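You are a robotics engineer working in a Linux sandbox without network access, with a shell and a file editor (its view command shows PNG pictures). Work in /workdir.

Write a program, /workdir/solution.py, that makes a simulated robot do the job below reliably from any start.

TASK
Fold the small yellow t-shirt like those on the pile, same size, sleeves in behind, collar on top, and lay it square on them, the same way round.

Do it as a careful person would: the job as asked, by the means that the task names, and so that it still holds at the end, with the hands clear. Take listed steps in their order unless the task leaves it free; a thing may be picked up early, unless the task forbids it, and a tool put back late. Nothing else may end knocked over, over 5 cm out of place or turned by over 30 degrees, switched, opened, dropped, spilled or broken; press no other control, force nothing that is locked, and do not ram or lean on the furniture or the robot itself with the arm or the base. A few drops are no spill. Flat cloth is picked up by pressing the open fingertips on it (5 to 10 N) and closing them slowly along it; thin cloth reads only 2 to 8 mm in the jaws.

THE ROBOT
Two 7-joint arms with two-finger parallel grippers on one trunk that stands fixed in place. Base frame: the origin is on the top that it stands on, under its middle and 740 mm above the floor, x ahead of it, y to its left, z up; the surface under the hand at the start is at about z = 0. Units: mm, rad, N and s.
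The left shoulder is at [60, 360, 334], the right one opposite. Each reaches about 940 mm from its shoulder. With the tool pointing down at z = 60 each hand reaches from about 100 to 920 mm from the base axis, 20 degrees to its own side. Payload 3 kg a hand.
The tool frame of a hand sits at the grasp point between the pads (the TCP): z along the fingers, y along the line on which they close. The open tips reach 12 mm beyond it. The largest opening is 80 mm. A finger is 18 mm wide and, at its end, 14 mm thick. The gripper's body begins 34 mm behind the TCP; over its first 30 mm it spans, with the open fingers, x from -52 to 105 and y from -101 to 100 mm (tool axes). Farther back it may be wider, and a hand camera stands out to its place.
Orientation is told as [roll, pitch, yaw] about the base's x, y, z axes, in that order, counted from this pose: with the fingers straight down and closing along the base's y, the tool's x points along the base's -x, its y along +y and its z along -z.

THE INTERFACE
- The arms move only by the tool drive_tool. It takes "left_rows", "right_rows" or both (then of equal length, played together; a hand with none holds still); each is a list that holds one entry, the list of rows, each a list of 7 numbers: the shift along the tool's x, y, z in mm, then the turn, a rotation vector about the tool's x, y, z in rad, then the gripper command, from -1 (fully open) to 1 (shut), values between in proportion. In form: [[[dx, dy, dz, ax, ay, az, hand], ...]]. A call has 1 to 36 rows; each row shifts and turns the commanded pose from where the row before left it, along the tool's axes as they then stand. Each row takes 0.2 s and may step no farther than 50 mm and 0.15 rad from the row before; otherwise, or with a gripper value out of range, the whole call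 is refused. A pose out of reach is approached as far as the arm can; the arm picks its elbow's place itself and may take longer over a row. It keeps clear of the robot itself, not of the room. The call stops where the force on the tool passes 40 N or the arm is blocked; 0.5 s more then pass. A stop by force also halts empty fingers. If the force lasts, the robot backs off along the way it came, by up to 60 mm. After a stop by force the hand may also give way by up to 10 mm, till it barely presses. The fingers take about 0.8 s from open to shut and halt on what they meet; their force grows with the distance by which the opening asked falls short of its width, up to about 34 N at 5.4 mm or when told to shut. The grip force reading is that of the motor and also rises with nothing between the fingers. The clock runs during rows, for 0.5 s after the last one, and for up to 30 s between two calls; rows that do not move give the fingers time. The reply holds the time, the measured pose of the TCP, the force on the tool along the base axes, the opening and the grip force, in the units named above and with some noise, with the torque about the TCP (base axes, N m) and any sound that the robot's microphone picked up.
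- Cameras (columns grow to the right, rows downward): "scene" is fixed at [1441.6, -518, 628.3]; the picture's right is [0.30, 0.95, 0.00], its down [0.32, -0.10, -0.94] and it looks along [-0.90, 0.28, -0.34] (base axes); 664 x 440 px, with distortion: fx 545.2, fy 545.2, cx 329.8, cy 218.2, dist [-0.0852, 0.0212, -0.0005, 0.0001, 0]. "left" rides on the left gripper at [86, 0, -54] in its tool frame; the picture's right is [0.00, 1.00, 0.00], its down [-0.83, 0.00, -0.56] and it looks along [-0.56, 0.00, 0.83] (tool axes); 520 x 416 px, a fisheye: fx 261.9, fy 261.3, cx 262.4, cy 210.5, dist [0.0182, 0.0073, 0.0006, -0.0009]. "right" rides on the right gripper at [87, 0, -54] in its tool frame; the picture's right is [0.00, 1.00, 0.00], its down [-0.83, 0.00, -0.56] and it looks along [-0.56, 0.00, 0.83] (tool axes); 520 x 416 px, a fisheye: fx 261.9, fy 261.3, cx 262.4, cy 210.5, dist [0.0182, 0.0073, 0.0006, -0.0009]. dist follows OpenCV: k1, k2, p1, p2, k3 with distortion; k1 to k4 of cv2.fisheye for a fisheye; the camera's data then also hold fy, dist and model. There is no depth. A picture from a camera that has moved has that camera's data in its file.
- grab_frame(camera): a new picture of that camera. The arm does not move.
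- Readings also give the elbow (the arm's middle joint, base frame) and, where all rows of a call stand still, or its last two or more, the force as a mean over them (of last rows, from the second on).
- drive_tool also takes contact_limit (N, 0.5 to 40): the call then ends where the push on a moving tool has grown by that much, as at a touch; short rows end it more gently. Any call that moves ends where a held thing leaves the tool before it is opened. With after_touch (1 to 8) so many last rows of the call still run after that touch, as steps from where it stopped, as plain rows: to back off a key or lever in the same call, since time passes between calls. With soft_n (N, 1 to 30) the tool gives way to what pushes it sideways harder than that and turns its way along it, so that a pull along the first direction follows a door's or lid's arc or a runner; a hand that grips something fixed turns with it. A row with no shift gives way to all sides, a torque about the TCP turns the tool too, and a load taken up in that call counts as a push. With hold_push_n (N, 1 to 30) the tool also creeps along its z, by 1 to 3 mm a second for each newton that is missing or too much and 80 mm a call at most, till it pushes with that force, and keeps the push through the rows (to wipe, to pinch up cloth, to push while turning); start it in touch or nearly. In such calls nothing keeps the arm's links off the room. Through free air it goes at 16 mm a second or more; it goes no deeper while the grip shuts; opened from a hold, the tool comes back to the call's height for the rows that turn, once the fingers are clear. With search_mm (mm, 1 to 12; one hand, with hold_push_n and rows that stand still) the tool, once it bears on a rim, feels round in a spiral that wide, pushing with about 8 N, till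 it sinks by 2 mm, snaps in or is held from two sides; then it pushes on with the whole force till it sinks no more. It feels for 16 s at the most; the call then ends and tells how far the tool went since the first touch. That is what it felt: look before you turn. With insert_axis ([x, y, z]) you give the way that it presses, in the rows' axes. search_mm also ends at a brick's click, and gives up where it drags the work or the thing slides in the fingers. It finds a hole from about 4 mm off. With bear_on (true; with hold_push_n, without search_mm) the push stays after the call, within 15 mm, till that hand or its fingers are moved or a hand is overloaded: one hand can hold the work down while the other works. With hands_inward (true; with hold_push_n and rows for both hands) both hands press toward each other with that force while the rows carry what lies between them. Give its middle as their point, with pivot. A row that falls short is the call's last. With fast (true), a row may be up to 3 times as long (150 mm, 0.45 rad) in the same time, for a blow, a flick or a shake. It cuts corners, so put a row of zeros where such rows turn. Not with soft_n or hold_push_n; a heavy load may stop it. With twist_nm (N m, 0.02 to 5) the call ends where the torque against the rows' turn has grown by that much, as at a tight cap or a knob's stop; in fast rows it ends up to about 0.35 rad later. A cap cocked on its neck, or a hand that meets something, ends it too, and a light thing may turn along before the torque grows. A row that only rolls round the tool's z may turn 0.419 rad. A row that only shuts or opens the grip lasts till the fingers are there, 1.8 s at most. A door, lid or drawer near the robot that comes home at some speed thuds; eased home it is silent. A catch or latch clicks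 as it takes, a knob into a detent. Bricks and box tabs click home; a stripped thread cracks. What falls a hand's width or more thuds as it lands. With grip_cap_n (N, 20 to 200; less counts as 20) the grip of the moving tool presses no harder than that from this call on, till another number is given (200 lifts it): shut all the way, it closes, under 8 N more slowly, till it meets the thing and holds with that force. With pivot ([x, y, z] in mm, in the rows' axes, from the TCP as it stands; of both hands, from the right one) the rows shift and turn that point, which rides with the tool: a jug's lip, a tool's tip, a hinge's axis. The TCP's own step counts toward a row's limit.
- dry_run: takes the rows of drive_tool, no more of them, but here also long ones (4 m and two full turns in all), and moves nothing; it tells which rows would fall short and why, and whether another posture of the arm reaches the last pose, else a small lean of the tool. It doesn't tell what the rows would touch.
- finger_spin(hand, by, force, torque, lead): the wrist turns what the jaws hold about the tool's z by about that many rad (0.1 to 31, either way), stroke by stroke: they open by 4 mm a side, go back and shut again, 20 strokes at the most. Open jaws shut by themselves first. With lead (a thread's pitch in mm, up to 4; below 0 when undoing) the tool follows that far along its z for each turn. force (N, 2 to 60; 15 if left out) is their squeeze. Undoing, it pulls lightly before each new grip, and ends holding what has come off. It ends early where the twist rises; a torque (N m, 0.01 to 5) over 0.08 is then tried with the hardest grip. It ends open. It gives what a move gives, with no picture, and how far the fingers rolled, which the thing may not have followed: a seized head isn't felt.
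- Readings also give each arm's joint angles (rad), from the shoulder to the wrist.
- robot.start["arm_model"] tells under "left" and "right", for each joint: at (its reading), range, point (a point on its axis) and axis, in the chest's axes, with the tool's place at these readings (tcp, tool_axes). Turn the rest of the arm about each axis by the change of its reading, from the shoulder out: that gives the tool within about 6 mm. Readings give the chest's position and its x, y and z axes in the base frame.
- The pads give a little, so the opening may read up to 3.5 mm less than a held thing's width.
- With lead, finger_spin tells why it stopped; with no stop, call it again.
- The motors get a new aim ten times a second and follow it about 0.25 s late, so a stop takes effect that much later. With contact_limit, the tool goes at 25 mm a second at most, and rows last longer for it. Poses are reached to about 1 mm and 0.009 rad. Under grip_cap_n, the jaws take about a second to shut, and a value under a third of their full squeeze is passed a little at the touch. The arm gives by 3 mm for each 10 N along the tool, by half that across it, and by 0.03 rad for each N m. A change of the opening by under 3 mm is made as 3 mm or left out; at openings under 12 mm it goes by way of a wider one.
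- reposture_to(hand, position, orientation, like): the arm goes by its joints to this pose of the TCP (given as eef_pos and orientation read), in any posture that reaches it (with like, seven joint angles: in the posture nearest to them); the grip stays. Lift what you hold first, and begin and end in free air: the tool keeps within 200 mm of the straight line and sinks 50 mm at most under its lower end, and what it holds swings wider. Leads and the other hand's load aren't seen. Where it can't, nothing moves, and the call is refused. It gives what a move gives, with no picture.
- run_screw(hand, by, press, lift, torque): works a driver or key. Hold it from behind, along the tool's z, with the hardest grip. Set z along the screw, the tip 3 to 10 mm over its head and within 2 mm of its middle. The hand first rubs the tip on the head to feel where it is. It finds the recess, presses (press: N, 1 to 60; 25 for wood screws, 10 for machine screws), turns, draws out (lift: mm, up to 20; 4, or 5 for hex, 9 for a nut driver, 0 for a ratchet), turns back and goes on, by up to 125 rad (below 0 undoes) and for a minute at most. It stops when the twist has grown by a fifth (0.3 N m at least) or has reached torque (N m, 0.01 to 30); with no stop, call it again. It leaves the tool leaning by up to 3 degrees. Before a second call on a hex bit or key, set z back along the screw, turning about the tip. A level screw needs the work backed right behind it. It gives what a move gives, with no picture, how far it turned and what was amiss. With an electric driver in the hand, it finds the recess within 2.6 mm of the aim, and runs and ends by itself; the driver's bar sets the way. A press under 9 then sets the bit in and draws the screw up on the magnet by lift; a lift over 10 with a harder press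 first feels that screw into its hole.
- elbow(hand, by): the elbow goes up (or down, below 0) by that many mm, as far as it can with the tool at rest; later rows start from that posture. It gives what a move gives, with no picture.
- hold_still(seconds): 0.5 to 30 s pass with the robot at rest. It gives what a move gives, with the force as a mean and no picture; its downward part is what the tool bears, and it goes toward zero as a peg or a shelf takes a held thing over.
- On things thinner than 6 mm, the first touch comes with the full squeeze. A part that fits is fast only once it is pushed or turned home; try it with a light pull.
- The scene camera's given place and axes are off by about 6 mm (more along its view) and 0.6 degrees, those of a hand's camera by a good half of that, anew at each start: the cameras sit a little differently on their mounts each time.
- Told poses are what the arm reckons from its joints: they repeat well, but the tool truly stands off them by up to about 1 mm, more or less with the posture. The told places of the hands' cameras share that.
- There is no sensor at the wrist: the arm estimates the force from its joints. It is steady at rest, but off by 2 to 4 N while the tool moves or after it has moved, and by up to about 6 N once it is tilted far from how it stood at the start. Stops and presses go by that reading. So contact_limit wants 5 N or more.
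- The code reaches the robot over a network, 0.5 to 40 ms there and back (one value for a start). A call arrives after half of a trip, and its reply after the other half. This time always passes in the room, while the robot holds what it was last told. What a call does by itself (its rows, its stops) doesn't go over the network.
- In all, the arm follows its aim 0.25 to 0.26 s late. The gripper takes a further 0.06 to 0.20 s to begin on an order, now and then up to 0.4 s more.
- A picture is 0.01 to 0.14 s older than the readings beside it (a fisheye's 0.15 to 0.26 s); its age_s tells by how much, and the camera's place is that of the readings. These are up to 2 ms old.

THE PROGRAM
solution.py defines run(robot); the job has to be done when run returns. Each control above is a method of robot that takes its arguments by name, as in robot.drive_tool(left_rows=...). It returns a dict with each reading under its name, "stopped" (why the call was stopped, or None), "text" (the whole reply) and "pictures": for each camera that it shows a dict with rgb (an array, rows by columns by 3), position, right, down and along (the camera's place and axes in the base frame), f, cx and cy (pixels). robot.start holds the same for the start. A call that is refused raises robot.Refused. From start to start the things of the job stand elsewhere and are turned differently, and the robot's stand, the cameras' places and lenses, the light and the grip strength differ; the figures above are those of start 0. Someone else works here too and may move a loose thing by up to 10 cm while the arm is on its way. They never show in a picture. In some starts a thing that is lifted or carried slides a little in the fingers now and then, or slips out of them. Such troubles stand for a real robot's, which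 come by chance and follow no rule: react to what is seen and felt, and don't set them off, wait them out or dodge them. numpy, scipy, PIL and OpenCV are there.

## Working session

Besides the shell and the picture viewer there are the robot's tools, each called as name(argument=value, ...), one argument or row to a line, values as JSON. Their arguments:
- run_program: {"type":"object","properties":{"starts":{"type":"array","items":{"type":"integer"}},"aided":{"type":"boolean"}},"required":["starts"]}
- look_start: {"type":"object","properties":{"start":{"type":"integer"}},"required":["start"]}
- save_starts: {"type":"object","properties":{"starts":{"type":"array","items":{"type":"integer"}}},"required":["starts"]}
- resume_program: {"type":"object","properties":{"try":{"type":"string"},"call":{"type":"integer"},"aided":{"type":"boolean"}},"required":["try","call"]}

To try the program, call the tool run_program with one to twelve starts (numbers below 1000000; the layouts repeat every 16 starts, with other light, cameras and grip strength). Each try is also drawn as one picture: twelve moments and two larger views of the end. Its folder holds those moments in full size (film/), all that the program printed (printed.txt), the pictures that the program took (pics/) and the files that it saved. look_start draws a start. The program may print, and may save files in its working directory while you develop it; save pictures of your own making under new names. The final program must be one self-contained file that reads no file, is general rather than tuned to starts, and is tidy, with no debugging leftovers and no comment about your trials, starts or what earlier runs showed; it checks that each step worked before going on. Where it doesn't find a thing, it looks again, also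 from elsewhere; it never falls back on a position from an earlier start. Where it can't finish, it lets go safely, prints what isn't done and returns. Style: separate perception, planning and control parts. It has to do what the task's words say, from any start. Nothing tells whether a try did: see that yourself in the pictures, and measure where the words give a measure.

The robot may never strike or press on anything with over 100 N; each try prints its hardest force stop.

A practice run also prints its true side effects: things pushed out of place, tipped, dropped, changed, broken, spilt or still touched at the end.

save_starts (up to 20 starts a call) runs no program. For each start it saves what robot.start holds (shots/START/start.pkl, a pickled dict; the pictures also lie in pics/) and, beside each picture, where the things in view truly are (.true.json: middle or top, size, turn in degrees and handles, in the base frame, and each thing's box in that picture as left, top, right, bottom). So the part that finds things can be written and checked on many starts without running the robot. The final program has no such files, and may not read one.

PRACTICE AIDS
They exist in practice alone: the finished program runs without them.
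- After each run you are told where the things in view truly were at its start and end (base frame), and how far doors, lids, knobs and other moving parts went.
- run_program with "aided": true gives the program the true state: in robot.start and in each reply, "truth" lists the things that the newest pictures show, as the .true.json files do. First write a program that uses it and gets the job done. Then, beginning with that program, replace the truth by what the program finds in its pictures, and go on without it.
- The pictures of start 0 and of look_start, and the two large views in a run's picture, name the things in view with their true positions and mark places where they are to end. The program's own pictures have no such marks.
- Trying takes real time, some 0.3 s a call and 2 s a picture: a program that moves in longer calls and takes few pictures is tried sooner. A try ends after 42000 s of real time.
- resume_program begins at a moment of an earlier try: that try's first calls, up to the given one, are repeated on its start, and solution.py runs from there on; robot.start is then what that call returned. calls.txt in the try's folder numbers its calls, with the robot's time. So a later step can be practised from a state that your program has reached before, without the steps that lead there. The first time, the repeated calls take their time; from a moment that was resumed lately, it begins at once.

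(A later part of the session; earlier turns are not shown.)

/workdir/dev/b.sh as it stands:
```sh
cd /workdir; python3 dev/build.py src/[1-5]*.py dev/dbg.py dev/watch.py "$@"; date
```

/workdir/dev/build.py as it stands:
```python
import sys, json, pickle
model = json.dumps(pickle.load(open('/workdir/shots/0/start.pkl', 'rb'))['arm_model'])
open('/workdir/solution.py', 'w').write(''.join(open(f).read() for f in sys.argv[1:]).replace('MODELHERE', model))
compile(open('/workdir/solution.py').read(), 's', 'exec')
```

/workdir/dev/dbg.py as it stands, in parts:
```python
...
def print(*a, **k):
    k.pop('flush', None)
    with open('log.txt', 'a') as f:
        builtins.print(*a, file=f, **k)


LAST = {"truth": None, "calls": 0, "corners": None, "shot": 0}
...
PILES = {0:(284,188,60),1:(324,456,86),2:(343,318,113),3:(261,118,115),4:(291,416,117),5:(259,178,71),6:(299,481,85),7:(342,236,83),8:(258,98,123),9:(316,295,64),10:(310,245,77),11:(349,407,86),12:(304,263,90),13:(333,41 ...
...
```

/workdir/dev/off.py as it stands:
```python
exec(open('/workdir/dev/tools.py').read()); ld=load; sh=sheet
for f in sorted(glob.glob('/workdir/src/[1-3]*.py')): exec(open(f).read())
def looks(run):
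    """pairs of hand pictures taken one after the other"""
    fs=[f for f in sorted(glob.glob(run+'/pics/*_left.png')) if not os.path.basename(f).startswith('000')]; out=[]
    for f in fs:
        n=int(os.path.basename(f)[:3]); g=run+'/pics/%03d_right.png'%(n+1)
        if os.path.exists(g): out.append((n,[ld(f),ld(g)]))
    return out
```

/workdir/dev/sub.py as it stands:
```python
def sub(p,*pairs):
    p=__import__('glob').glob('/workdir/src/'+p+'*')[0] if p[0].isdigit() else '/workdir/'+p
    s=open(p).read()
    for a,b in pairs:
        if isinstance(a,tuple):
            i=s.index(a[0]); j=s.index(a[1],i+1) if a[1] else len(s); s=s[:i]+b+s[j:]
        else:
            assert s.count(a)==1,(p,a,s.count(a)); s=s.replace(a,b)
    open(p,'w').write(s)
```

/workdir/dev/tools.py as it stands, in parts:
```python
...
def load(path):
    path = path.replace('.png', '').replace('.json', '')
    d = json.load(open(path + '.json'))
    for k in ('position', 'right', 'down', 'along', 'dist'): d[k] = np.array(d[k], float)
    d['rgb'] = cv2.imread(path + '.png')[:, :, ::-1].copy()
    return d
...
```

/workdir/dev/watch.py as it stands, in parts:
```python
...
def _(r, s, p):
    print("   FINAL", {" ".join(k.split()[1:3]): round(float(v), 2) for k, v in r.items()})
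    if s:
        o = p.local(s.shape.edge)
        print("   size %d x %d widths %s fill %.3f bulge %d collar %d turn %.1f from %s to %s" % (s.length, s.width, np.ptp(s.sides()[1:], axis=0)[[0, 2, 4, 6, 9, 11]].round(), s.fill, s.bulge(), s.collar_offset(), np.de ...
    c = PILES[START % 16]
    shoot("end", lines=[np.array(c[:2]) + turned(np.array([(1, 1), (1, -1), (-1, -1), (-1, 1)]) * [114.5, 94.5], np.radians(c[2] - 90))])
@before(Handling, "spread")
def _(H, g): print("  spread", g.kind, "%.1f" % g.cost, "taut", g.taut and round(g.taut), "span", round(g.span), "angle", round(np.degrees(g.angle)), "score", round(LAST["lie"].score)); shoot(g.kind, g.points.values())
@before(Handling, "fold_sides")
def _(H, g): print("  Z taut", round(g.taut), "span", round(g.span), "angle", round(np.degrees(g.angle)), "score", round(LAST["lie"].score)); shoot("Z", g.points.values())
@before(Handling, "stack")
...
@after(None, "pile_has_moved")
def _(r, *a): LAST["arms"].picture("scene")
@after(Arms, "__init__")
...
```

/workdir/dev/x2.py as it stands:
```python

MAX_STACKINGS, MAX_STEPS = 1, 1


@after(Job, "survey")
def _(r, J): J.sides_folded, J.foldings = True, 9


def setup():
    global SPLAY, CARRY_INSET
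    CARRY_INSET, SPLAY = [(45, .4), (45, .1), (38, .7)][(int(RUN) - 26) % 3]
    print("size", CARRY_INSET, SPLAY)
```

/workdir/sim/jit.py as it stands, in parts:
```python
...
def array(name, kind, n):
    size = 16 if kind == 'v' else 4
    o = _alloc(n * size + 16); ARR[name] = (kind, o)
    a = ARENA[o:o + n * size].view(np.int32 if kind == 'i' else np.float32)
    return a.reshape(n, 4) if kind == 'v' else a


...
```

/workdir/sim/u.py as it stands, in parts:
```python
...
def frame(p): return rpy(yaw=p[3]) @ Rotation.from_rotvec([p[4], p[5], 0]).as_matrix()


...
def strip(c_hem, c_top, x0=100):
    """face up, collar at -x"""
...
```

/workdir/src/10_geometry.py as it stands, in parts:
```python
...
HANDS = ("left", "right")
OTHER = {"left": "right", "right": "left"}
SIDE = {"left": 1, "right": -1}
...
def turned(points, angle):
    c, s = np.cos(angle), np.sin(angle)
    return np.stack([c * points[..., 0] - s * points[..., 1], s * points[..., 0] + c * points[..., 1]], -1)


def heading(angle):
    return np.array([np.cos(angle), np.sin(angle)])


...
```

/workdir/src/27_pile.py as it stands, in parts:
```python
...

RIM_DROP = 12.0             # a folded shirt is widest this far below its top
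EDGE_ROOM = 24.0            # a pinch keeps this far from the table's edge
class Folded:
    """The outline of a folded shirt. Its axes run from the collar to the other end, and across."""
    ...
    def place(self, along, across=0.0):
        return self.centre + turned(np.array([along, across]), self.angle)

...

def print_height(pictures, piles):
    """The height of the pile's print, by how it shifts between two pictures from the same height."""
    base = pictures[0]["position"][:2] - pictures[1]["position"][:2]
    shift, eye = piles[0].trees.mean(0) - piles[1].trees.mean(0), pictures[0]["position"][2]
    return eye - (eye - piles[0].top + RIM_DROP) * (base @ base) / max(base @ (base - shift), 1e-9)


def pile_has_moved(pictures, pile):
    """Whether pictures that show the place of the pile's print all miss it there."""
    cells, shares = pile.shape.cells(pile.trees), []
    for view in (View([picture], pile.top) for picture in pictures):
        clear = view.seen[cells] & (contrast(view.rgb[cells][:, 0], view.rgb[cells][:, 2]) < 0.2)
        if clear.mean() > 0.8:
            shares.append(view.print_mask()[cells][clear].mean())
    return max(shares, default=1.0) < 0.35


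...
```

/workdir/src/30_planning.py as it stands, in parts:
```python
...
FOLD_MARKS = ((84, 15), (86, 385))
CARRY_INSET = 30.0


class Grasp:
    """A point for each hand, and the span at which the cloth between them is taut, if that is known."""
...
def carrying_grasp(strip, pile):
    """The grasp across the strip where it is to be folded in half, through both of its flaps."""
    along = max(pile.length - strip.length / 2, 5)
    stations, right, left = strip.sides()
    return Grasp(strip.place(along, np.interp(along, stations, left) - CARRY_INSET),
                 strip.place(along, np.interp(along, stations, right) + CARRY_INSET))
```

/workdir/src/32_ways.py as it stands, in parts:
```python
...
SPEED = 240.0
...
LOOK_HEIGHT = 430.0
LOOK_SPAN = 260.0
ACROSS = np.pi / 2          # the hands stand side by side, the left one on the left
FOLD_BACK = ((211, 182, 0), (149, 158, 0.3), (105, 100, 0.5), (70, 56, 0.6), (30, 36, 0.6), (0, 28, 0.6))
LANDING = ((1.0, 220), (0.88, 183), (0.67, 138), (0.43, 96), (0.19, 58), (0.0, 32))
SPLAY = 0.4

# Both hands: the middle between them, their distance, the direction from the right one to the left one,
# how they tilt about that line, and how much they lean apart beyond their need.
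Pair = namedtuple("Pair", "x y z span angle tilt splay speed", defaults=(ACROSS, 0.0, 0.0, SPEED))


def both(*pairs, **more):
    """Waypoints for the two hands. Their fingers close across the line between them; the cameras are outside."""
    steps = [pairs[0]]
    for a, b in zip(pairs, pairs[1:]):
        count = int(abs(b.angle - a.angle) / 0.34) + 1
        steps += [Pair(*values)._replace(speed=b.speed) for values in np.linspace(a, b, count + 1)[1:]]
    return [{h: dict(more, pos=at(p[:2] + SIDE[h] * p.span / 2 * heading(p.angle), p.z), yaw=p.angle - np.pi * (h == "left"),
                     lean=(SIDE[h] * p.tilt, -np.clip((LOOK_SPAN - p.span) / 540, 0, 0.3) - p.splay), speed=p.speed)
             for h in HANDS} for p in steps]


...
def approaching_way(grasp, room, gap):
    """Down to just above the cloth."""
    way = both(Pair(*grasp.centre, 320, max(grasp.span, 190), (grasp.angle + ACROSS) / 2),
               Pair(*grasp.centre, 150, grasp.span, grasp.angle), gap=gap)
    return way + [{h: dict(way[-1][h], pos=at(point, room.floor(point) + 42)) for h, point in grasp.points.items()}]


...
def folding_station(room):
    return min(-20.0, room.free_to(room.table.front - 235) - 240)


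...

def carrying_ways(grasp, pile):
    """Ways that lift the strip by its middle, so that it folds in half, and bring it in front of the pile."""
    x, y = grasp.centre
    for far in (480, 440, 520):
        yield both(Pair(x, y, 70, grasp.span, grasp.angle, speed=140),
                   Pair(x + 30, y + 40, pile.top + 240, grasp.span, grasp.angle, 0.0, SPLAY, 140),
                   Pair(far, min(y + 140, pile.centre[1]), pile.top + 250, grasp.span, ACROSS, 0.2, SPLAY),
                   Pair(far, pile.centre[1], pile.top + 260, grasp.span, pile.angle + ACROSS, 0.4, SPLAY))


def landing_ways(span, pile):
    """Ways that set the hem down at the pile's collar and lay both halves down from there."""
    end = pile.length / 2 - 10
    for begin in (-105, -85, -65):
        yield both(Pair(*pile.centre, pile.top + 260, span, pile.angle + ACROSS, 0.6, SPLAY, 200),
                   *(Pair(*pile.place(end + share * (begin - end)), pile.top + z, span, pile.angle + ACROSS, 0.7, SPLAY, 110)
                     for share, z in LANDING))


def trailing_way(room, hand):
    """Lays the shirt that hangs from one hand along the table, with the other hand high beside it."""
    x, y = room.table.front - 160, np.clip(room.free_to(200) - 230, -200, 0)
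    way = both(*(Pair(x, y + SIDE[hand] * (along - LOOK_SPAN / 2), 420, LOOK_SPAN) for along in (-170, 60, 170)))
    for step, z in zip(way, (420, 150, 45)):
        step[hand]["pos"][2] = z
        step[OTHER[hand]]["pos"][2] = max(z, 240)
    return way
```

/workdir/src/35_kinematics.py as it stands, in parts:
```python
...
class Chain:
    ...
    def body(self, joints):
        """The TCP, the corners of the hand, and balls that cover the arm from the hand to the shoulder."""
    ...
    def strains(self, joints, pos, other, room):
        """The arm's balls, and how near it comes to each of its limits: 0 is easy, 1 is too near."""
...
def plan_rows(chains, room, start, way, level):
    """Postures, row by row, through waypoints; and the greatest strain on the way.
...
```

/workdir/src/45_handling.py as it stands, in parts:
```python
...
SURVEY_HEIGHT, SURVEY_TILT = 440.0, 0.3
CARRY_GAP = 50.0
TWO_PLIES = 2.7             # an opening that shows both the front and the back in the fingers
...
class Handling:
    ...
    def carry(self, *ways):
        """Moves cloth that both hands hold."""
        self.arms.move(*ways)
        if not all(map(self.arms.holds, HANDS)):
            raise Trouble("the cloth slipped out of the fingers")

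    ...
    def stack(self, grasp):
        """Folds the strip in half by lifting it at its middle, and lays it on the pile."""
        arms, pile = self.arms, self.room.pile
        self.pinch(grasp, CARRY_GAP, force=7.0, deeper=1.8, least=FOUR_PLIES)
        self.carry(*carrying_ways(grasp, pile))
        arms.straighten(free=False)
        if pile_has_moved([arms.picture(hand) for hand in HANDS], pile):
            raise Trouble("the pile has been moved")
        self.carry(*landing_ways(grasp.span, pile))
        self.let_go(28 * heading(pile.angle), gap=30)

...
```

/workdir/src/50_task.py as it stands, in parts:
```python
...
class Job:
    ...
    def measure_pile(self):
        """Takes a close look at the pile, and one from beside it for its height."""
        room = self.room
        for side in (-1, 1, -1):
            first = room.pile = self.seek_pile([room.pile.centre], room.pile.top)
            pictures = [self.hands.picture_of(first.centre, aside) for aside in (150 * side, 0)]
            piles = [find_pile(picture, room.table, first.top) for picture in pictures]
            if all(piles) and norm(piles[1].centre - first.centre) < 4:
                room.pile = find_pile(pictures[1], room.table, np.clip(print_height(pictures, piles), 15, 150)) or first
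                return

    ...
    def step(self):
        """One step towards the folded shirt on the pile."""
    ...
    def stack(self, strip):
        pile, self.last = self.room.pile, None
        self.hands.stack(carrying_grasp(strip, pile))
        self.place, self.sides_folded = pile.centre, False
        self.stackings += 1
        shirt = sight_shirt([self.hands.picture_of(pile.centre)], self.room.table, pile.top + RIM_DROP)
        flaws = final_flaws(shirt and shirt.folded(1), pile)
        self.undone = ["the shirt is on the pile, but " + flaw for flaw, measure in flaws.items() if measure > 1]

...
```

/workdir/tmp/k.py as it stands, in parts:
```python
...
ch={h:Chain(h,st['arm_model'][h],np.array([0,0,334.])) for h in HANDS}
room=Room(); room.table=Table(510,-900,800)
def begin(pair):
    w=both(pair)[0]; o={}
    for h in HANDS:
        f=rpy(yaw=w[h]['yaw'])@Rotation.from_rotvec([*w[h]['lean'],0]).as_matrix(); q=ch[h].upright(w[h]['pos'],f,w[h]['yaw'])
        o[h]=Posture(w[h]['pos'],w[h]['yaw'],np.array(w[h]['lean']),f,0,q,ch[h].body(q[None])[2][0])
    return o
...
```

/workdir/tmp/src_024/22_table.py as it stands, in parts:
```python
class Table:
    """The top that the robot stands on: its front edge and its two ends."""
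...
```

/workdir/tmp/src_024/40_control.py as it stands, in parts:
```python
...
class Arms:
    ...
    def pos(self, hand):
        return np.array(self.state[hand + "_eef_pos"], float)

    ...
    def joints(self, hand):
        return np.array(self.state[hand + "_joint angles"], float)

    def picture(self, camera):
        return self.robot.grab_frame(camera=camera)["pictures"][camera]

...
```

resume_program(
  try="025_start11",
  call=83,
  aided=true,
)

```text
start 11: the program ran to its end; ended at 220 s after 30 calls; force stops 0; side effects: none; picture: runs/026_start11/film.png
truly, at the start (base frame, mm): small yellow t-shirt middle [302.0, 200.0, 22.0], its own corners (two of the hem, then the upper outer ends) [[342.0, 238.0, 3.0], [300.0, 193.0, 2.0], [251.0, 248.0, 1.0], [381.0, 105.0, 2.0]], the middle of its top edge [270.0, 152.0, 2.0], 22% lying open; folded white t-shirt middle [349.0, 407.0, 31.0], turned 86.0 degrees; folded red t-shirt middle [339.0, 420.0, 10.0], turned 83.0 degrees
truly, at the end (base frame, mm): small yellow t-shirt middle [373.0, 413.0, 59.0], its own corners (two of the hem, then the upper outer ends) [[290.0, 362.0, 43.0], [321.0, 474.0, 43.0], [304.0, 402.0, 54.0], [328.0, 452.0, 68.0]], the middle of its top edge [273.0, 436.0, 43.0], 26% lying open; folded white t-shirt middle [349.0, 407.0, 31.0], turned 86.0 degrees; folded red t-shirt middle [339.0, 420.0, 10.0], turned 83.0 degrees
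The shirt lies folded on the pile. real 1299
```

resume_program(
  try="025_start11",
  call=83,
  aided=true,
)

```text
start 11: the program ran to its end; ended at 217 s after 30 calls; force stops 0; side effects: none; picture: runs/027_start11/film.png
truly, at the start (base frame, mm): small yellow t-shirt middle [302.0, 200.0, 22.0], its own corners (two of the hem, then the upper outer ends) [[342.0, 238.0, 3.0], [300.0, 193.0, 2.0], [251.0, 248.0, 1.0], [381.0, 105.0, 2.0]], the middle of its top edge [270.0, 152.0, 2.0], 22% lying open; folded white t-shirt middle [349.0, 407.0, 31.0], turned 86.0 degrees; folded red t-shirt middle [339.0, 420.0, 10.0], turned 83.0 degrees
truly, at the end (base frame, mm): small yellow t-shirt middle [366.0, 404.0, 60.0], its own corners (two of the hem, then the upper outer ends) [[299.0, 350.0, 44.0], [307.0, 417.0, 43.0], [300.0, 388.0, 64.0], [315.0, 447.0, 74.0]], the middle of its top edge [273.0, 416.0, 45.0], 25% lying open; folded white t-shirt middle [373.0, 410.0, 31.0], turned 84.0 degrees; folded red t-shirt middle [362.0, 424.0, 10.0], turned 81.0 degrees
The shirt lies folded on the pile. real 315
```

resume_program(
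  try="025_start11",
  call=83,
  aided=true,
)

```text
start 11: the program ran to its end; ended at 219 s after 29 calls; force stops 0; side effects: none; picture: runs/028_start11/film.png
truly, at the start (base frame, mm): small yellow t-shirt middle [302.0, 200.0, 22.0], its own corners (two of the hem, then the upper outer ends) [[342.0, 238.0, 3.0], [300.0, 193.0, 2.0], [251.0, 248.0, 1.0], [381.0, 105.0, 2.0]], the middle of its top edge [270.0, 152.0, 2.0], 22% lying open; folded white t-shirt middle [349.0, 407.0, 31.0], turned 86.0 degrees; folded red t-shirt middle [339.0, 420.0, 10.0], turned 83.0 degrees
truly, at the end (base frame, mm): small yellow t-shirt middle [381.0, 415.0, 57.0], its own corners (two of the hem, then the upper outer ends) [[291.0, 385.0, 43.0], [318.0, 487.0, 53.0], [342.0, 430.0, 50.0], [330.0, 452.0, 65.0]], the middle of its top edge [276.0, 437.0, 43.0], 26% lying open; folded white t-shirt middle [349.0, 407.0, 31.0], turned 86.0 degrees; folded red t-shirt middle [339.0, 420.0, 10.0], turned 83.0 degrees
Not done: the shirt is on the pile, but its edges are off real 266
```

```bash
cd /workdir; python3 dev/lg.py 026,027,028; ls runs/026_start11/pics | grep scene.png; sed -i 's/\[2::2\]:/[::-1][:-1:2][::-1]:/' dev/end.py; python3 dev/end.py 026,027,028 3 360 hang
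```

```text
026:11  {size 45 0.4} {pile [348 407.] -3.1 222.0 183.0 38 true (349, 407, 86)} STRIP collar 0.60 439 165 [158 158 158 160 164] collar 9 print [-37 -7] at [399 -33] 91 1:U 7.0/5.9 FINAL is not 0.92 {size 222 x 200 widths [197 201 196 191 173 165.] fill 0.854 bulge 4 collar 12 turn -2.6 from [-98 -91.] to [128 109.]} => The shirt t=181.1
027:11  {size 45 0.1} {pile [347 407.] -3.2 228.0 188.0 23 true (349, 407, 86)} STRIP width 0.62 438 167 [156 156 158 160 164] collar 9 print [-35 -7] at [400 -34] 90 1:U 6.3/5.2 FINAL is not 0.93 {size 230 x 200 widths [194 200 196 188 174 166.] fill 0.852 bulge 6 collar 8 turn 1.5 from [-107 -105.] to [126 95.]} => The shirt t=177.7
028:11  {size 38 0.7} {pile [348 407.] -3.0 224.0 186.0 29 true (349, 407, 86)} STRIP width 0.75 439 165 [154 154 156 160 164] collar 8 print [-36 -9] at [398 -34] 90 1:U 7.4/7.0 FINAL edges are 1.26 {size 230 x 200 widths [188 200 199 193 183 174.] fill 0.864 bulge 6 collar 10 turn -3.5 from [-98 -88.] to [139 111.]} => Not done: t=179.8
133_scene.png
136_scene.png
```

View /workdir/tmp/a.png

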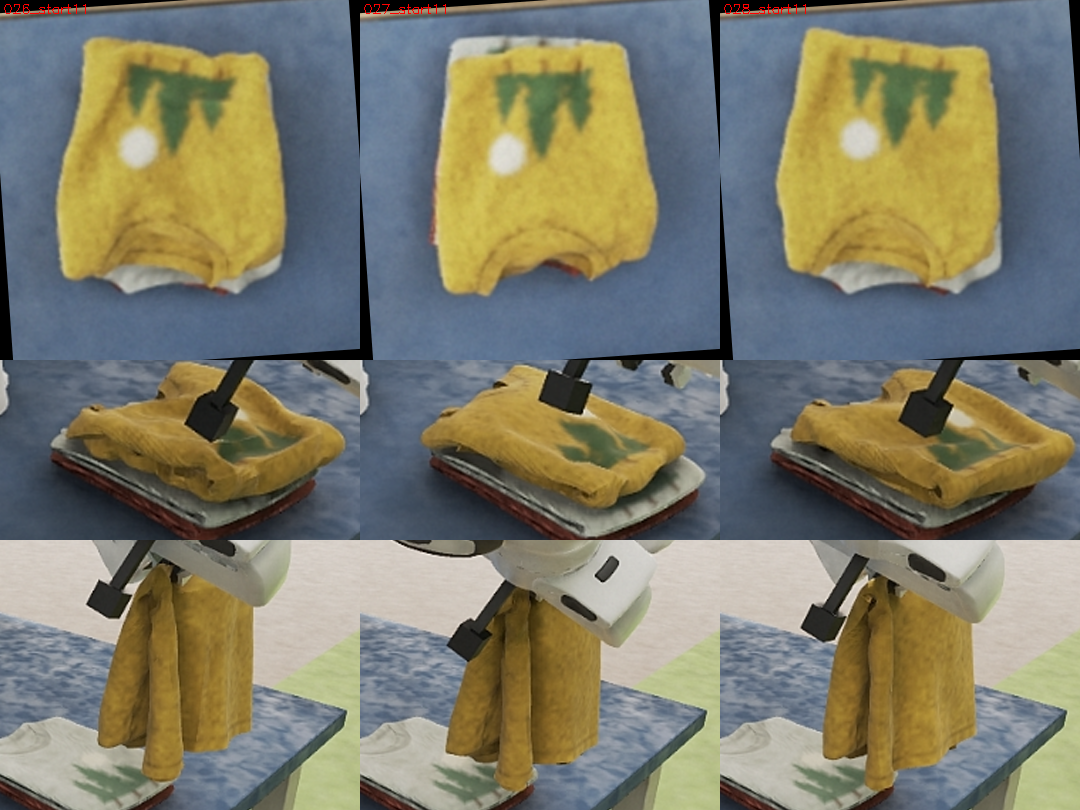

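```bash
cd /workdir && ls runs/026_start11 runs/026_start11/film | head -40; python3 -c "
import json
print(json.dumps(json.load(open('shots/11/pics/000_scene.true.json')))[:2500])"; tail -4 runs/026_start11/log.txt; grep -h -B1 -E "^(Not done|The shirt)" runs/025_start{1,5,6,7,8,10,11,13}/log.txt runs/02[678]*/log.txt | grep -o "open.*"
```

```text
runs/026_start11:
calls.txt
film
film.png
log.txt
m01.npz
m02.npz
pics
printed.txt
solution.py
v01_U.png
v02_end.png

runs/026_start11/film:
00_0s.png
01_21s.png
02_32s.png
03_50s.png
04_67s.png
05_80s.png
06_101s.png
07_119s.png
08_145s.png
09_175s.png
10_196s.png
11_220s.png
{"time_s": 0.0, "things": [{"name": "small yellow t-shirt", "centre": [302.0, 200.0, 22.0], "corners": [[392.0, 108.0, 5.0], [401.0, 252.0, 15.0], [268.0, 289.0, 16.0], [211.0, 136.0, 11.0]], "top_z": 65.0, "own_corners": [[342.0, 238.0, 3.0], [300.0, 193.0, 2.0], [251.0, 248.0, 1.0], [381.0, 105.0, 2.0]], "lies_open": 0.22, "neck": [270.0, 152.0, 2.0], "box": [250, 287, 395, 395]}, {"name": "folded white t-shirt", "centre": [349.0, 407.0, 31.0], "size": [189.0, 229.0, 21.0], "yaw": 86.0, "tilt": 0, "foot_top_z": [21.0, 42.0], "box": [356, 259, 510, 335]}, {"name": "folded red t-shirt", "centre": [339.0, 420.0, 10.0], "size": [189.0, 229.0, 21.0], "yaw": 83.0, "tilt": 0, "foot_top_z": [-2.0, 22.0], "box": [356, 290, 507, 343]}]}
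   FINAL {'is turned': 0.38, 'size is': 0.73, 'edges are': 0.84, 'sticks out': 0.33, 'is not': 0.92, 'collar is': 0.55}
   size 222 x 200 widths [197. 201. 196. 191. 173. 165.] fill 0.854 bulge 4 collar 12 turn -2.6 from [-98. -91.] to [128. 109.]
   truth [[290, 362, 43], [321, 474, 43], [304, 402, 54], [328, 452, 68]] neck [273, 436, 43] open 0.26 top 85.0
The shirt lies folded on the pile.
open 0.26 top 81.0
open 0.28 top 79.0
open 0.27 top 77.0
open 0.28 top 83.0
open 0.27 top 82.0
open 0.25 top 78.0
open 0.28 top 88.0
open 0.27 top 82.0
open 0.26 top 85.0
open 0.25 top 86.0
open 0.26 top 77.0
```

View /workdir/runs/025_start10/film.png

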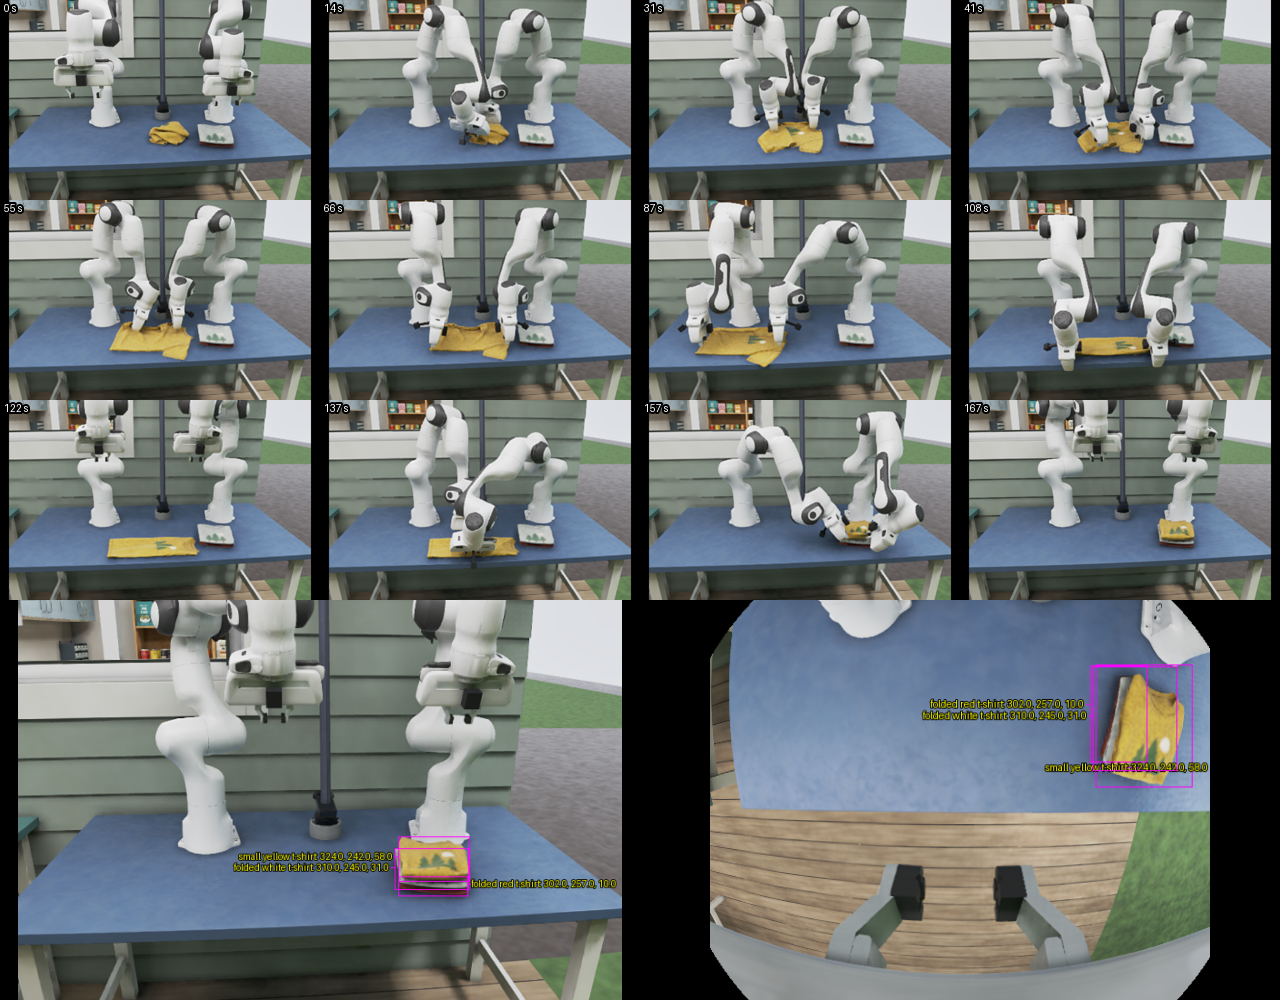

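```bash
cd /workdir && python3 - <<'E'
exec(open('dev/sub.py').read())
sub('27',(('def print_height','def pile_has_moved'),'''def pile_height(pictures, piles):
    """The pile's height in whole shirts, by how its print shifts between two pictures from the same height."""
    base = pictures[0]["position"][:2] - pictures[1]["position"][:2]
    shift, eye = piles[0].trees.mean(0) - piles[1].trees.mean(0), pictures[0]["position"][2]
    height = eye - (eye - piles[0].top + RIM_DROP) * (base @ base) / max(base @ (base - shift), 1e-9)
    return FOLDED_THICKNESS * np.clip(np.round(height / FOLDED_THICKNESS + 0.2), 2, 8)


'''),('RIM_DROP = 12.0 ','FOLDED_THICKNESS = 21.0\nRIM_DROP = 18.0 '))
sub('50',('np.clip(print_height(pictures, piles), 15, 150)','pile_height(pictures, piles)'),('pile.top + RIM_DROP)','pile.top + FOLDED_THICKNESS / 2)'))
sub('32',('pile.length / 2 - 10','pile.length / 2 - END'),('SPLAY = 0.4','SPLAY = 0.4\nEND = 20'))
sub('30',('along = max(pile.length - strip.length / 2, 5)','along = ALONG'),('CARRY_INSET = 30.0','CARRY_INSET = 30.0\nALONG = 5'))
sub('dev/watch.py',('''    c = PILES[START % 16]
''','''    c = PILES[START % 16]
    for t in LAST["truth"] or []:
        if "yellow" in t["name"]:
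            loc = lambda q: turned(np.array(q)[..., :2] - c[:2], -np.radians(c[2] - 90)).round().astype(int).tolist()
            print("   size true c", *loc(t["corners"]), "H", *loc(t["own_corners"]), "N", loc(t["neck"]), "top", round(t["top_z"]))
'''))
sub('dev/x2.py',(('    global SPLAY',None),'''    global SPLAY, CARRY_INSET, ALONG, CARRY_GAP, FOUR_PLIES
    FOUR_PLIES = 4.4
    P = CARRY_INSET, ALONG, CARRY_GAP, SPLAY = [(54, -10, 70, .1), (54, -10, 70, .45), (45, 0, 60, .7)][(int(RUN) - 29) % 3]
    print("size", P)
'''))
E
bash dev/b.sh dev/x2.py; cat > tmp/k2.py <<'E'
__name__='x'; exec(open('/workdir/tmp/k.py').read())
class P: top=42; length=222; width=183; centre=np.array([349.,407]); angle=0.
P.local=Folded.local; P.distance=Folded.distance; P.place=Folded.place; room.pile=P()
def why(rows):
    S=np.array([[ch[h].strains(p.joints[None],p.pos,o,room)[1][0] for p,o in zip(rows[h],rows[OTHER[h]])] for h in HANDS]); j,i,k=np.unravel_index(S.argmax(),S.shape)
    return "%s-%s@%d/%d"%("lr"[j],"gap trunk ground limit stretch wall miss q3 q5".split()[k],i,len(S[0]))
if sys.argv[0].endswith('k2.py'):
  for span in (100,75,55,40):
    for y in (-30,-240):
      for a in (0,np.pi):
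        c=np.array([400.,y]); g=Grasp(c+span/2*heading(a),c-span/2*heading(a)); way=approaching_way(g,room,70)
        way.append({h: dict(point,pos=point["pos"]-[0,0,18]) for h,point in way[-1].items()})
        rows,s=plan_rows(ch,room,begin(Pair(380,y,430,260)),way,True); print(span,y,round(a,1),'%.2f'%s,why(rows),[rows[h][-1].lean.round(2) for h in HANDS])
E
python3 tmp/k2.py
```

```text
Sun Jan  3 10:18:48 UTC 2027
100 -30 0 0.36 r-q3@15/22 [array([-0.  , -0.83]), array([-0.  , -0.12])]
100 -30 3.1 0.22 l-gap@18/21 [array([ 0.01, -0.13]), array([-0.  , -0.85])]
100 -240 0 0.73 r-limit@22/26 [array([-0.04, -0.63]), array([-0.01, -0.09])]
100 -240 3.1 0.17 l-gap@14/21 [array([-0.  , -0.33]), array([-0.  , -0.44])]
75 -30 0 0.74 l-gap@20/22 [array([-0.02, -0.72]), array([ 0.01, -0.16])]
75 -30 3.1 0.57 l-gap@20/22 [array([-0. , -0.2]), array([ 0.02, -0.72])]
75 -240 0 0.79 r-limit@22/28 [array([-0.04, -0.69]), array([ 0.01, -0.12])]
75 -240 3.1 0.17 l-gap@14/21 [array([ 0. , -0.3]), array([ 0.01, -0.63])]
55 -30 0 0.99 l-gap@21/22 [array([-0.02, -0.63]), array([ 0.  , -0.17])]
55 -30 3.1 0.88 l-gap@21/23 [array([ 0. , -0.2]), array([ 0.03, -0.65])]
55 -240 0 0.84 l-gap@25/26 [array([-0.02, -0.66]), array([ 0.03, -0.13])]
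55 -240 3.1 0.35 l-gap@19/21 [array([-0.  , -0.36]), array([ 0.01, -0.62])]
40 -30 0 1.61 l-ground@20/24 [array([-0.06, -0.59]), array([-0.02, -0.16])]
40 -30 3.1 1.46 l-gap@22/24 [array([ 0.03, -0.18]), array([ 0.04, -0.58])]
40 -240 0 1.39 l-gap@25/27 [array([ 0.01, -0.59]), array([ 0.02, -0.15])]
40 -240 3.1 0.85 r-ground@18/22 [array([ 0.  , -0.36]), array([ 0.  , -0.53])]
```

```bash
cd /workdir && grep -A12 "U span" runs/025_start2/log.txt | cut -c1-210; grep -B4 -A3 "arm was blocked" runs/025_start3/log.txt | cut -c1-230 | head -9; python3 - <<'E'
exec(open('dev/sub.py').read())
sub('32',(('# Both hands: the middle','def both'),'''# Both hands: the middle between them, their distance, the direction from the right one to the left one,
# how they tilt about that line, how much they lean apart beyond their need, and how much both lean to the left.
Pair = namedtuple("Pair", "x y z span angle tilt splay slant speed", defaults=(ACROSS, 0.0, 0.0, 0.0, SPEED))


'''),
('''lean=(SIDE[h] * p.tilt, -np.clip((LOOK_SPAN - p.span) / 540, 0, 0.3) - p.splay), speed=p.speed)''','''lean=(SIDE[h] * p.tilt, -np.clip((LOOK_SPAN - p.span) / 540, 0, CLOSE_LEAN) - p.splay - SIDE[h] * p.slant),
                     speed=p.speed)'''),
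('LOOK_SPAN = 260.0\n','LOOK_SPAN = 260.0\nCLOSE_LEAN = 0.3            # hands that are close together lean apart by this much\n'),
(('def carrying_ways','def trailing_way'),'''def carrying_ways(grasp, pile, splay, slant):
    """Ways that lift the strip by its middle, so that it folds in half, and bring it in front of the pile."""
    x, y = grasp.centre
    for far in (480, 440, 520):
        yield both(Pair(x, y, 70, grasp.span, grasp.angle, 0.0, splay - SPLAY, slant, 140),
                   Pair(x + 30, y + 40, pile.top + 240, grasp.span, grasp.angle, 0.0, splay, slant, 140),
                   Pair(far, min(y + 140, pile.centre[1]), pile.top + 250, grasp.span, ACROSS, 0.2, splay, slant),
                   Pair(far, pile.centre[1], pile.top + 260, grasp.span, pile.angle + ACROSS, 0.4, splay, slant))


def landing_ways(span, pile, splay, slant):
    """Ways that set the hem down at the pile's collar and lay both halves down from there."""
    end, angle = pile.length / 2 - END, pile.angle + ACROSS
    for begin in (-105, -85, -65):
        yield both(Pair(*pile.centre, pile.top + 260, span, angle, 0.6, splay, slant, 200),
                   *(Pair(*pile.place(end + share * (begin - end)), pile.top + z, span, angle, 0.7,
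                          splay * min(z / 130, 1), slant * min(z / 130, 1), 110) for share, z in LANDING))


'''))
sub('45',('        self.carry(*carrying_ways(grasp, pile))','''        left, right = (-arms.aim[hand].lean[1] for hand in HANDS)
        leaning = (left + right) / 2 - CLOSE_LEAN + SPLAY, (left - right) / 2
        self.carry(*carrying_ways(grasp, pile, *leaning))'''),('landing_ways(grasp.span, pile)','landing_ways(grasp.span, pile, *leaning)'))
sub('dev/x2.py',('[(54, -10, 70, .1), (54, -10, 70, .45), (45, 0, 60, .7)]','[(52, -10, 70, .0), (52, -10, 70, .3), (42, 3, 56, .4)]'))
sub('dev/watch.py',('LAST["arms"].picture("scene")','LAST["arms"].picture("scene"); print("   size leans", *(a.lean.round(2) for a in LAST["arms"].aim.values()))'))
E
bash dev/b.sh dev/x2.py
```

```text
  U span 96 angle 181
   truth [[435, 164, 5], [356, 152, 2], [475, -152, 4], [330, -177, 13]] neck [391, -264, 2] open 0.47 top 28.0
   nip #145 t=332.5 real=2430 l: [341, -53, 18] F[0.1, 1.7, 4.5] w6.2 r: [438, -54, 20] F[2.1, -0.3, 6.9] w6.2
   ~ elbow left t 340.6 [-0.1, -0.3, -0.4, 2.8, -1.5, -0.5, 0.0]
   ~ plan 2.10  l trunk 13/36 [231. 315. 256.] [-0.5 -0.6 -0.9  3.2 -2.5 -0.8  0.3]
   ~ plan 1.81  l limit 10/30 [247. 322. 260.] [-0.6 -0.8 -0.5  3.2 -2.4 -0.8  0.5]
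   ~ plan 1.59  l limit 9/28 [265. 330. 260.] [-0.5 -0.8 -0.3  3.2 -2.4 -0.7  0.6]
Starting this step anew: the arms cannot follow the way safely
   putdown pulls  #149 t=340.6 real=2499 l: [461, 357, 300] F[1.7, -0.6, -2.4] w5.8 r: [499, 268, 300] F[1.9, 0.8, -1.0] w5.2
   !! #151 stopped in row 8 (left hand): the force on the tool passed its limit at 43 N (the readings are from after the stop); the [412.5, 106.8, 370.2] [433.4, -24.4, 368.7]
   let go #151 t=343.7 real=2526 l: [412, 107, 370] F[1.0, 1.3, -1.6] w0.0 r: [433, -24, 369] F[3.0, -0.9, 0.5] w5.0
While letting go: stopped in row 8 (left hand): the force on the tool passed its limit at 43 N (the readings are from after the stop); the commanded pose is now the measured one
   putdown pulls  #152 t=345.5 real=2535 l: [413, 108, 490] F[1.1, 2.2, -1.7] w44.0 r: [434, -23, 489] F[2.0, 0.4, -0.4] w44.0
   ~ plan 5.63 level l miss 20/21 [ 452. -441.   24.] [ 1.1  1.5  0.   0.5 -0.2  0.7 -1.5]
   ~ plan 5.27 level l miss 20/23 [ 466. -423.   30.] [ 1.   1.5  0.2  0.6 -0.1  0.7 -1.6]
  spread side 2.1 taut None span 322 angle 106 score 244
   truth [[184, -182, 13], [267, -159, 2], [546, -312, -27], [184, -537, 15]] neck [396, -506, 2] open 0.8 top 32.0
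   !! #113 stopped in row 12 (left hand): the arm was blocked (arm near the other arm); the commanded pose is now the measured one [170.6, -203.0, 130.6] [255.9, -513.5, 129.5]
Starting this step anew: stopped in row 12 (left hand): the arm was blocked (arm near the other arm); the commanded pose is now the measured one
   putdown pulls  #113 t=247.2 real=2049 l: [171, -203, 131] F[-0.2, 0.7, 0.4] w44.1 r: [256, -514, 130] F[0.9, -1.1, 1.5] w43.8
   let go #113 t=247.2 real=2049 l: [171, -203, 131] F[-0.2, 0.7, 0.4] w44.1 r: [256, -514, 130] F[0.9, -1.1, 1.5] w43.8
LOOK 10 #117 t=251.3 real=2052
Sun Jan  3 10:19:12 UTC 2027
```

resume_program(
  try="025_start11",
  call=83,
  aided=true,
)

```text
start 11: the program ran to its end; ended at 179 s after 15 calls; force stops 0; side effects: none; picture: runs/029_start11/film.png
truly, at the start (base frame, mm): small yellow t-shirt middle [302.0, 200.0, 22.0], its own corners (two of the hem, then the upper outer ends) [[342.0, 238.0, 3.0], [300.0, 193.0, 2.0], [251.0, 248.0, 1.0], [381.0, 105.0, 2.0]], the middle of its top edge [270.0, 152.0, 2.0], 22% lying open; folded white t-shirt middle [349.0, 407.0, 31.0], turned 86.0 degrees; folded red t-shirt middle [339.0, 420.0, 10.0], turned 83.0 degrees
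truly, at the end (base frame, mm): small yellow t-shirt middle [396.0, -44.0, 8.0], its own corners (two of the hem, then the upper outer ends) [[425.0, 183.0, 6.0], [363.0, 180.0, 2.0], [471.0, -142.0, 1.0], [335.0, -159.0, 5.0]], the middle of its top edge [387.0, -242.0, 2.0], 48% lying open
Not done: the shirt does not lie folded on the pile real 15
```

resume_program(
  try="025_start11",
  call=83,
  aided=true,
)

```text
start 11: the program ran to its end; ended at 220 s after 30 calls; force stops 0; side effects: none; picture: runs/030_start11/film.png
truly, at the start (base frame, mm): small yellow t-shirt middle [302.0, 200.0, 22.0], its own corners (two of the hem, then the upper outer ends) [[342.0, 238.0, 3.0], [300.0, 193.0, 2.0], [251.0, 248.0, 1.0], [381.0, 105.0, 2.0]], the middle of its top edge [270.0, 152.0, 2.0], 22% lying open; folded white t-shirt middle [349.0, 407.0, 31.0], turned 86.0 degrees; folded red t-shirt middle [339.0, 420.0, 10.0], turned 83.0 degrees
truly, at the end (base frame, mm): small yellow t-shirt middle [363.0, 401.0, 61.0], its own corners (two of the hem, then the upper outer ends) [[298.0, 383.0, 43.0], [266.0, 424.0, 44.0], [352.0, 336.0, 55.0], [345.0, 458.0, 63.0]], the middle of its top edge [272.0, 418.0, 79.0], 21% lying open; folded white t-shirt middle [349.0, 407.0, 31.0], turned 86.0 degrees; folded red t-shirt middle [339.0, 420.0, 10.0], turned 83.0 degrees
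The shirt lies folded on the pile. real 664
```

resume_program(
  try="025_start11",
  call=83,
  aided=true,
)

```text
start 11: the program ran to its end; ended at 218 s after 30 calls; force stops 0; side effects: none; picture: runs/031_start11/film.png
truly, at the start (base frame, mm): small yellow t-shirt middle [302.0, 200.0, 22.0], its own corners (two of the hem, then the upper outer ends) [[342.0, 238.0, 3.0], [300.0, 193.0, 2.0], [251.0, 248.0, 1.0], [381.0, 105.0, 2.0]], the middle of its top edge [270.0, 152.0, 2.0], 22% lying open; folded white t-shirt middle [349.0, 407.0, 31.0], turned 86.0 degrees; folded red t-shirt middle [339.0, 420.0, 10.0], turned 83.0 degrees
truly, at the end (base frame, mm): small yellow t-shirt middle [350.0, 405.0, 57.0], its own corners (two of the hem, then the upper outer ends) [[248.0, 363.0, 48.0], [255.0, 434.0, 52.0], [302.0, 423.0, 53.0], [313.0, 454.0, 73.0]], the middle of its top edge [245.0, 420.0, 49.0], 25% lying open; folded white t-shirt middle [349.0, 407.0, 31.0], turned 86.0 degrees; folded red t-shirt middle [339.0, 420.0, 10.0], turned 83.0 degrees
The shirt lies folded on the pile. real 527
```

```bash
cd /workdir; python3 dev/lg.py 029,030,031 | sed 's/STRIP.*1:U/U/'; python3 dev/end.py 029,030,031 3 330 hang
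```

```text
029:11  {size (52, -10, 70, 0.0)} {pile [349 410.] -3.2 222.0 184.0 42 true (349, 407, 86)} U <the arms cannot follow the way safe> 44.4/43.7  => Not done: t=177.5
030:11  {size (52, -10, 70, 0.3)} {pile [348 407.] -3.3 223.0 183.0 42 true (349, 407, 86)} U 7.8/7.0 {size leans [-0 0.12] [-0.57 -1 ]} FINAL is not 0.79 {size 210 x 176 widths [172 170 166 164 160 162.] fill 0.873 bulge 9 collar 11 turn 1.9 from [-102 -93.] to [110 82.]} {size true c [103, -78] [90, 77] [-80, 77] [-65, -89] H [-49, -27] [-84, 11] [8, -71] [-8, 51] N [-78, 6] top 93} => The shirt t=179.3
031:11  {size (42, 3, 56, 0.4)} {pile [348 407.] -3.4 221.0 183.0 42 true (349, 407, 86)} U 6.7/7.8 {size leans [-0.02 0.08] [-0.41 -0.93]} FINAL is not 0.70 {size 225 x 184 widths [180 182 180 173 169 163.] fill 0.888 bulge 6 collar 11 turn 0.9 from [-123 -97.] to [103 87.]} {size true c [-95, -91] [94, -78] [90, 77] [-113, 69] H [-98, -51] [-96, 20] [-48, 13] [-39, 44] N [-105, 6] top 80} => The shirt t=179.7
```

View /workdir/tmp/a.png

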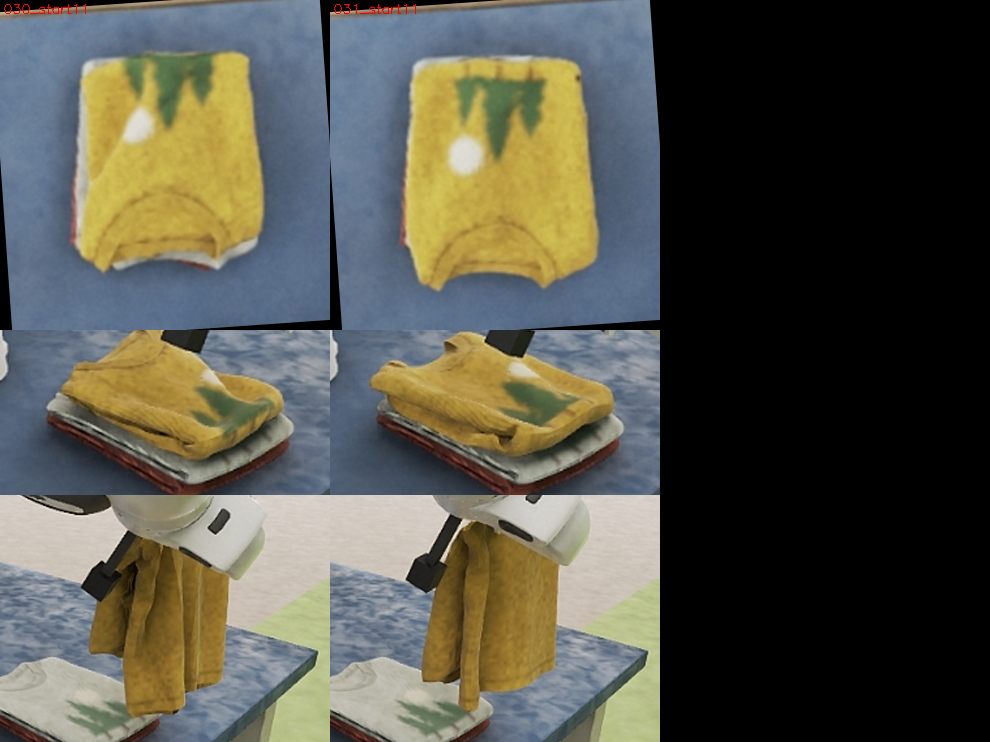

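```bash
cd /workdir && cat > tmp/k3.py <<'E'
exec(open('/workdir/tmp/k2.py').read())
exec([l for l in open('/workdir/dev/dbg.py') if l.startswith('PILES')][0])
def last(rows): return {h:rows[h][-1] for h in HANDS}
def best(now,ways):
    b=None
    for i,w in enumerate(ways):
        rows,s=plan_rows(ch,room,now,w,False)
        if b is None or s<b[1]: b=rows,s,i
        if s<.9: break
    return b
def straighten(now):
    o={}
    for h,p in now.items():
        q=p.joints.copy()
        if abs(q[2])>.35:
            for k in range(10): q[2]*=.6; q=ch[h].step(q[None],p.pos,p.frame[None],held=[2])[0]
        o[h]=p._replace(joints=q,balls=ch[h].body(q[None])[2][0])
    return o
def one(c,front,a,span=84):
    p=room.pile; p.centre=np.array(c[:2],float); p.angle=np.radians(c[2]-90); room.table=Table(front,-900,800)
    class S: edge=np.array([p.place(u,v) for u in np.linspace(-111,111,20) for v in (-92,92)])
    p.shape=S; m=np.array([front-113.,folding_station(room)])
    g=Grasp(m+span/2*heading(a),m-span/2*heading(a)); way=approaching_way(g,room,56)
    way.append({h: dict(point,pos=point["pos"]-[0,0,18]) for h,point in way[-1].items()})
    rows,s=plan_rows(ch,room,begin(Pair(380,m[1],430,260)),way,True); now=last(rows); l0=np.array([-now[h].lean[1] for h in HANDS]); o='%.1f'%s
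    r,s,i=best(now,carrying_ways(g,p,l0)); o+=' | %d %.1f %s'%(i,s,why(r).split('@')[0]*(s>.9)); now=straighten(last(r)); sp=[[-q.lean[1] for q in r[h] if q.pos[2]>200] for h in HANDS]; worst=s
    r,s,i=best(now,landing_ways(span,p,l0)); o+=' | %d %.1f %s'%(i,s,why(r)*(s>.9)); sp=[a+[-q.lean[1] for q in r[h] if q.pos[2]>200] for a,h in zip(sp,HANDS)]
    return o+' %s'%np.round([min(v)-l for v,l in zip(sp,l0)],1),max(worst,s)
if sys.argv[0].endswith('k3.py'):
  for k,c in PILES.items(): print(k,c,*['%-48s'%one(c,466 if k in(6,15) else 512,a)[0] for a in (0,np.pi)])
E
python3 - <<'E'
exec(open('dev/sub.py').read())
sub('32',('SPLAY = 0.4\nEND = 20\n','SPLAY = 0.35                # turning the pinches by this much keeps the hanging sleeves from swinging out\n'),
(('def carrying_ways','def trailing_way'),'''def splayed(leans, share):
    """Splay and slant that turn both hands on from the leans with which they pinched; a share of 0 undoes all."""
    return share * (np.mean(leans) - CLOSE_LEAN + SPLAY), share * (leans[0] - leans[1]) / 2


def carrying_ways(grasp, pile, leans):
    """Ways that lift the strip by its middle, so that it folds in half, and bring it in front of the pile."""
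    (x, y), span, (splay, slant) = grasp.centre, grasp.span, splayed(leans, 1.0)
    for share, far in product((1.0, 0.6), (480, 440, 520)):
        yield both(Pair(x, y, 70, span, grasp.angle, 0.0, splay - SPLAY, slant, 140),
                   Pair(x + 30, y + 40, pile.top + 240, span, grasp.angle, 0.0, splay, slant, 140),
                   Pair(far, min(y + 140, pile.centre[1]), pile.top + 250, span, ACROSS, 0.2, *splayed(leans, share)),
                   Pair(far, pile.centre[1], pile.top + 260, span, pile.angle + ACROSS, 0.4, *splayed(leans, share)))


def landing_ways(span, pile, leans):
    """Ways that set the hem down at the pile's collar and lay both halves down from there."""
    end, angle = pile.length / 2 - 12, pile.angle + ACROSS
    for begin, share in ((-105, 1.0), (-80, 1.0), (-90, 0.7), (-65, 0.7), (-65, 0.4), (-50, 0.1)):
        yield both(Pair(*pile.centre, pile.top + 260, span, angle, 0.6, *splayed(leans, share), 200),
                   *(Pair(*pile.place(end + rest * (begin - end)), pile.top + z, span, angle, 0.7,
                          *splayed(leans, share * min(z / 130, 1)), 110) for rest, z in LANDING))


'''))
sub('45',(('        left, right = (-arms','        arms.straighten(free=False)'),'''        leans = [-arms.aim[hand].lean[1] for hand in HANDS]
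        self.carry(*carrying_ways(grasp, pile, leans))
'''),('pile, *leaning)','pile, leans)'),('CARRY_GAP = 50.0','CARRY_GAP = 56.0'))
sub('30',('CARRY_INSET = 30.0\nALONG = 5','CARRY_INSET = 40.0'),('along = ALONG','along = np.clip(pile.length - strip.length / 2, 2, 12)'))
E
python3 tmp/k3.py
```

```text
Traceback (most recent call last):
  File "/workdir/tmp/k3.py", line 30, in <module>
    for k,c in PILES.items(): print(k,c,*['%-48s'%one(c,466 if k in(6,15) else 512,a)[0] for a in (0,np.pi)])
                                                  ~~~^^^^^^^^^^^^^^^^^^^^^^^^^^^^^^^^
  File "/workdir/tmp/k3.py", line 26, in one
    r,s,i=best(now,carrying_ways(g,p,l0)); o+=' | %d %.1f %s'%(i,s,why(r).split('@')[0]*(s>.9)); now=straighten(last(r)); sp=[[-q.lean[1] for q in r[h] if q.pos[2]>200] for h in HANDS]; worst=s
                                                                   ~~~~~~~~~~~~~~~~~~~~^^~~~~~
TypeError: can't multiply sequence by non-int of type 'numpy.bool'
```

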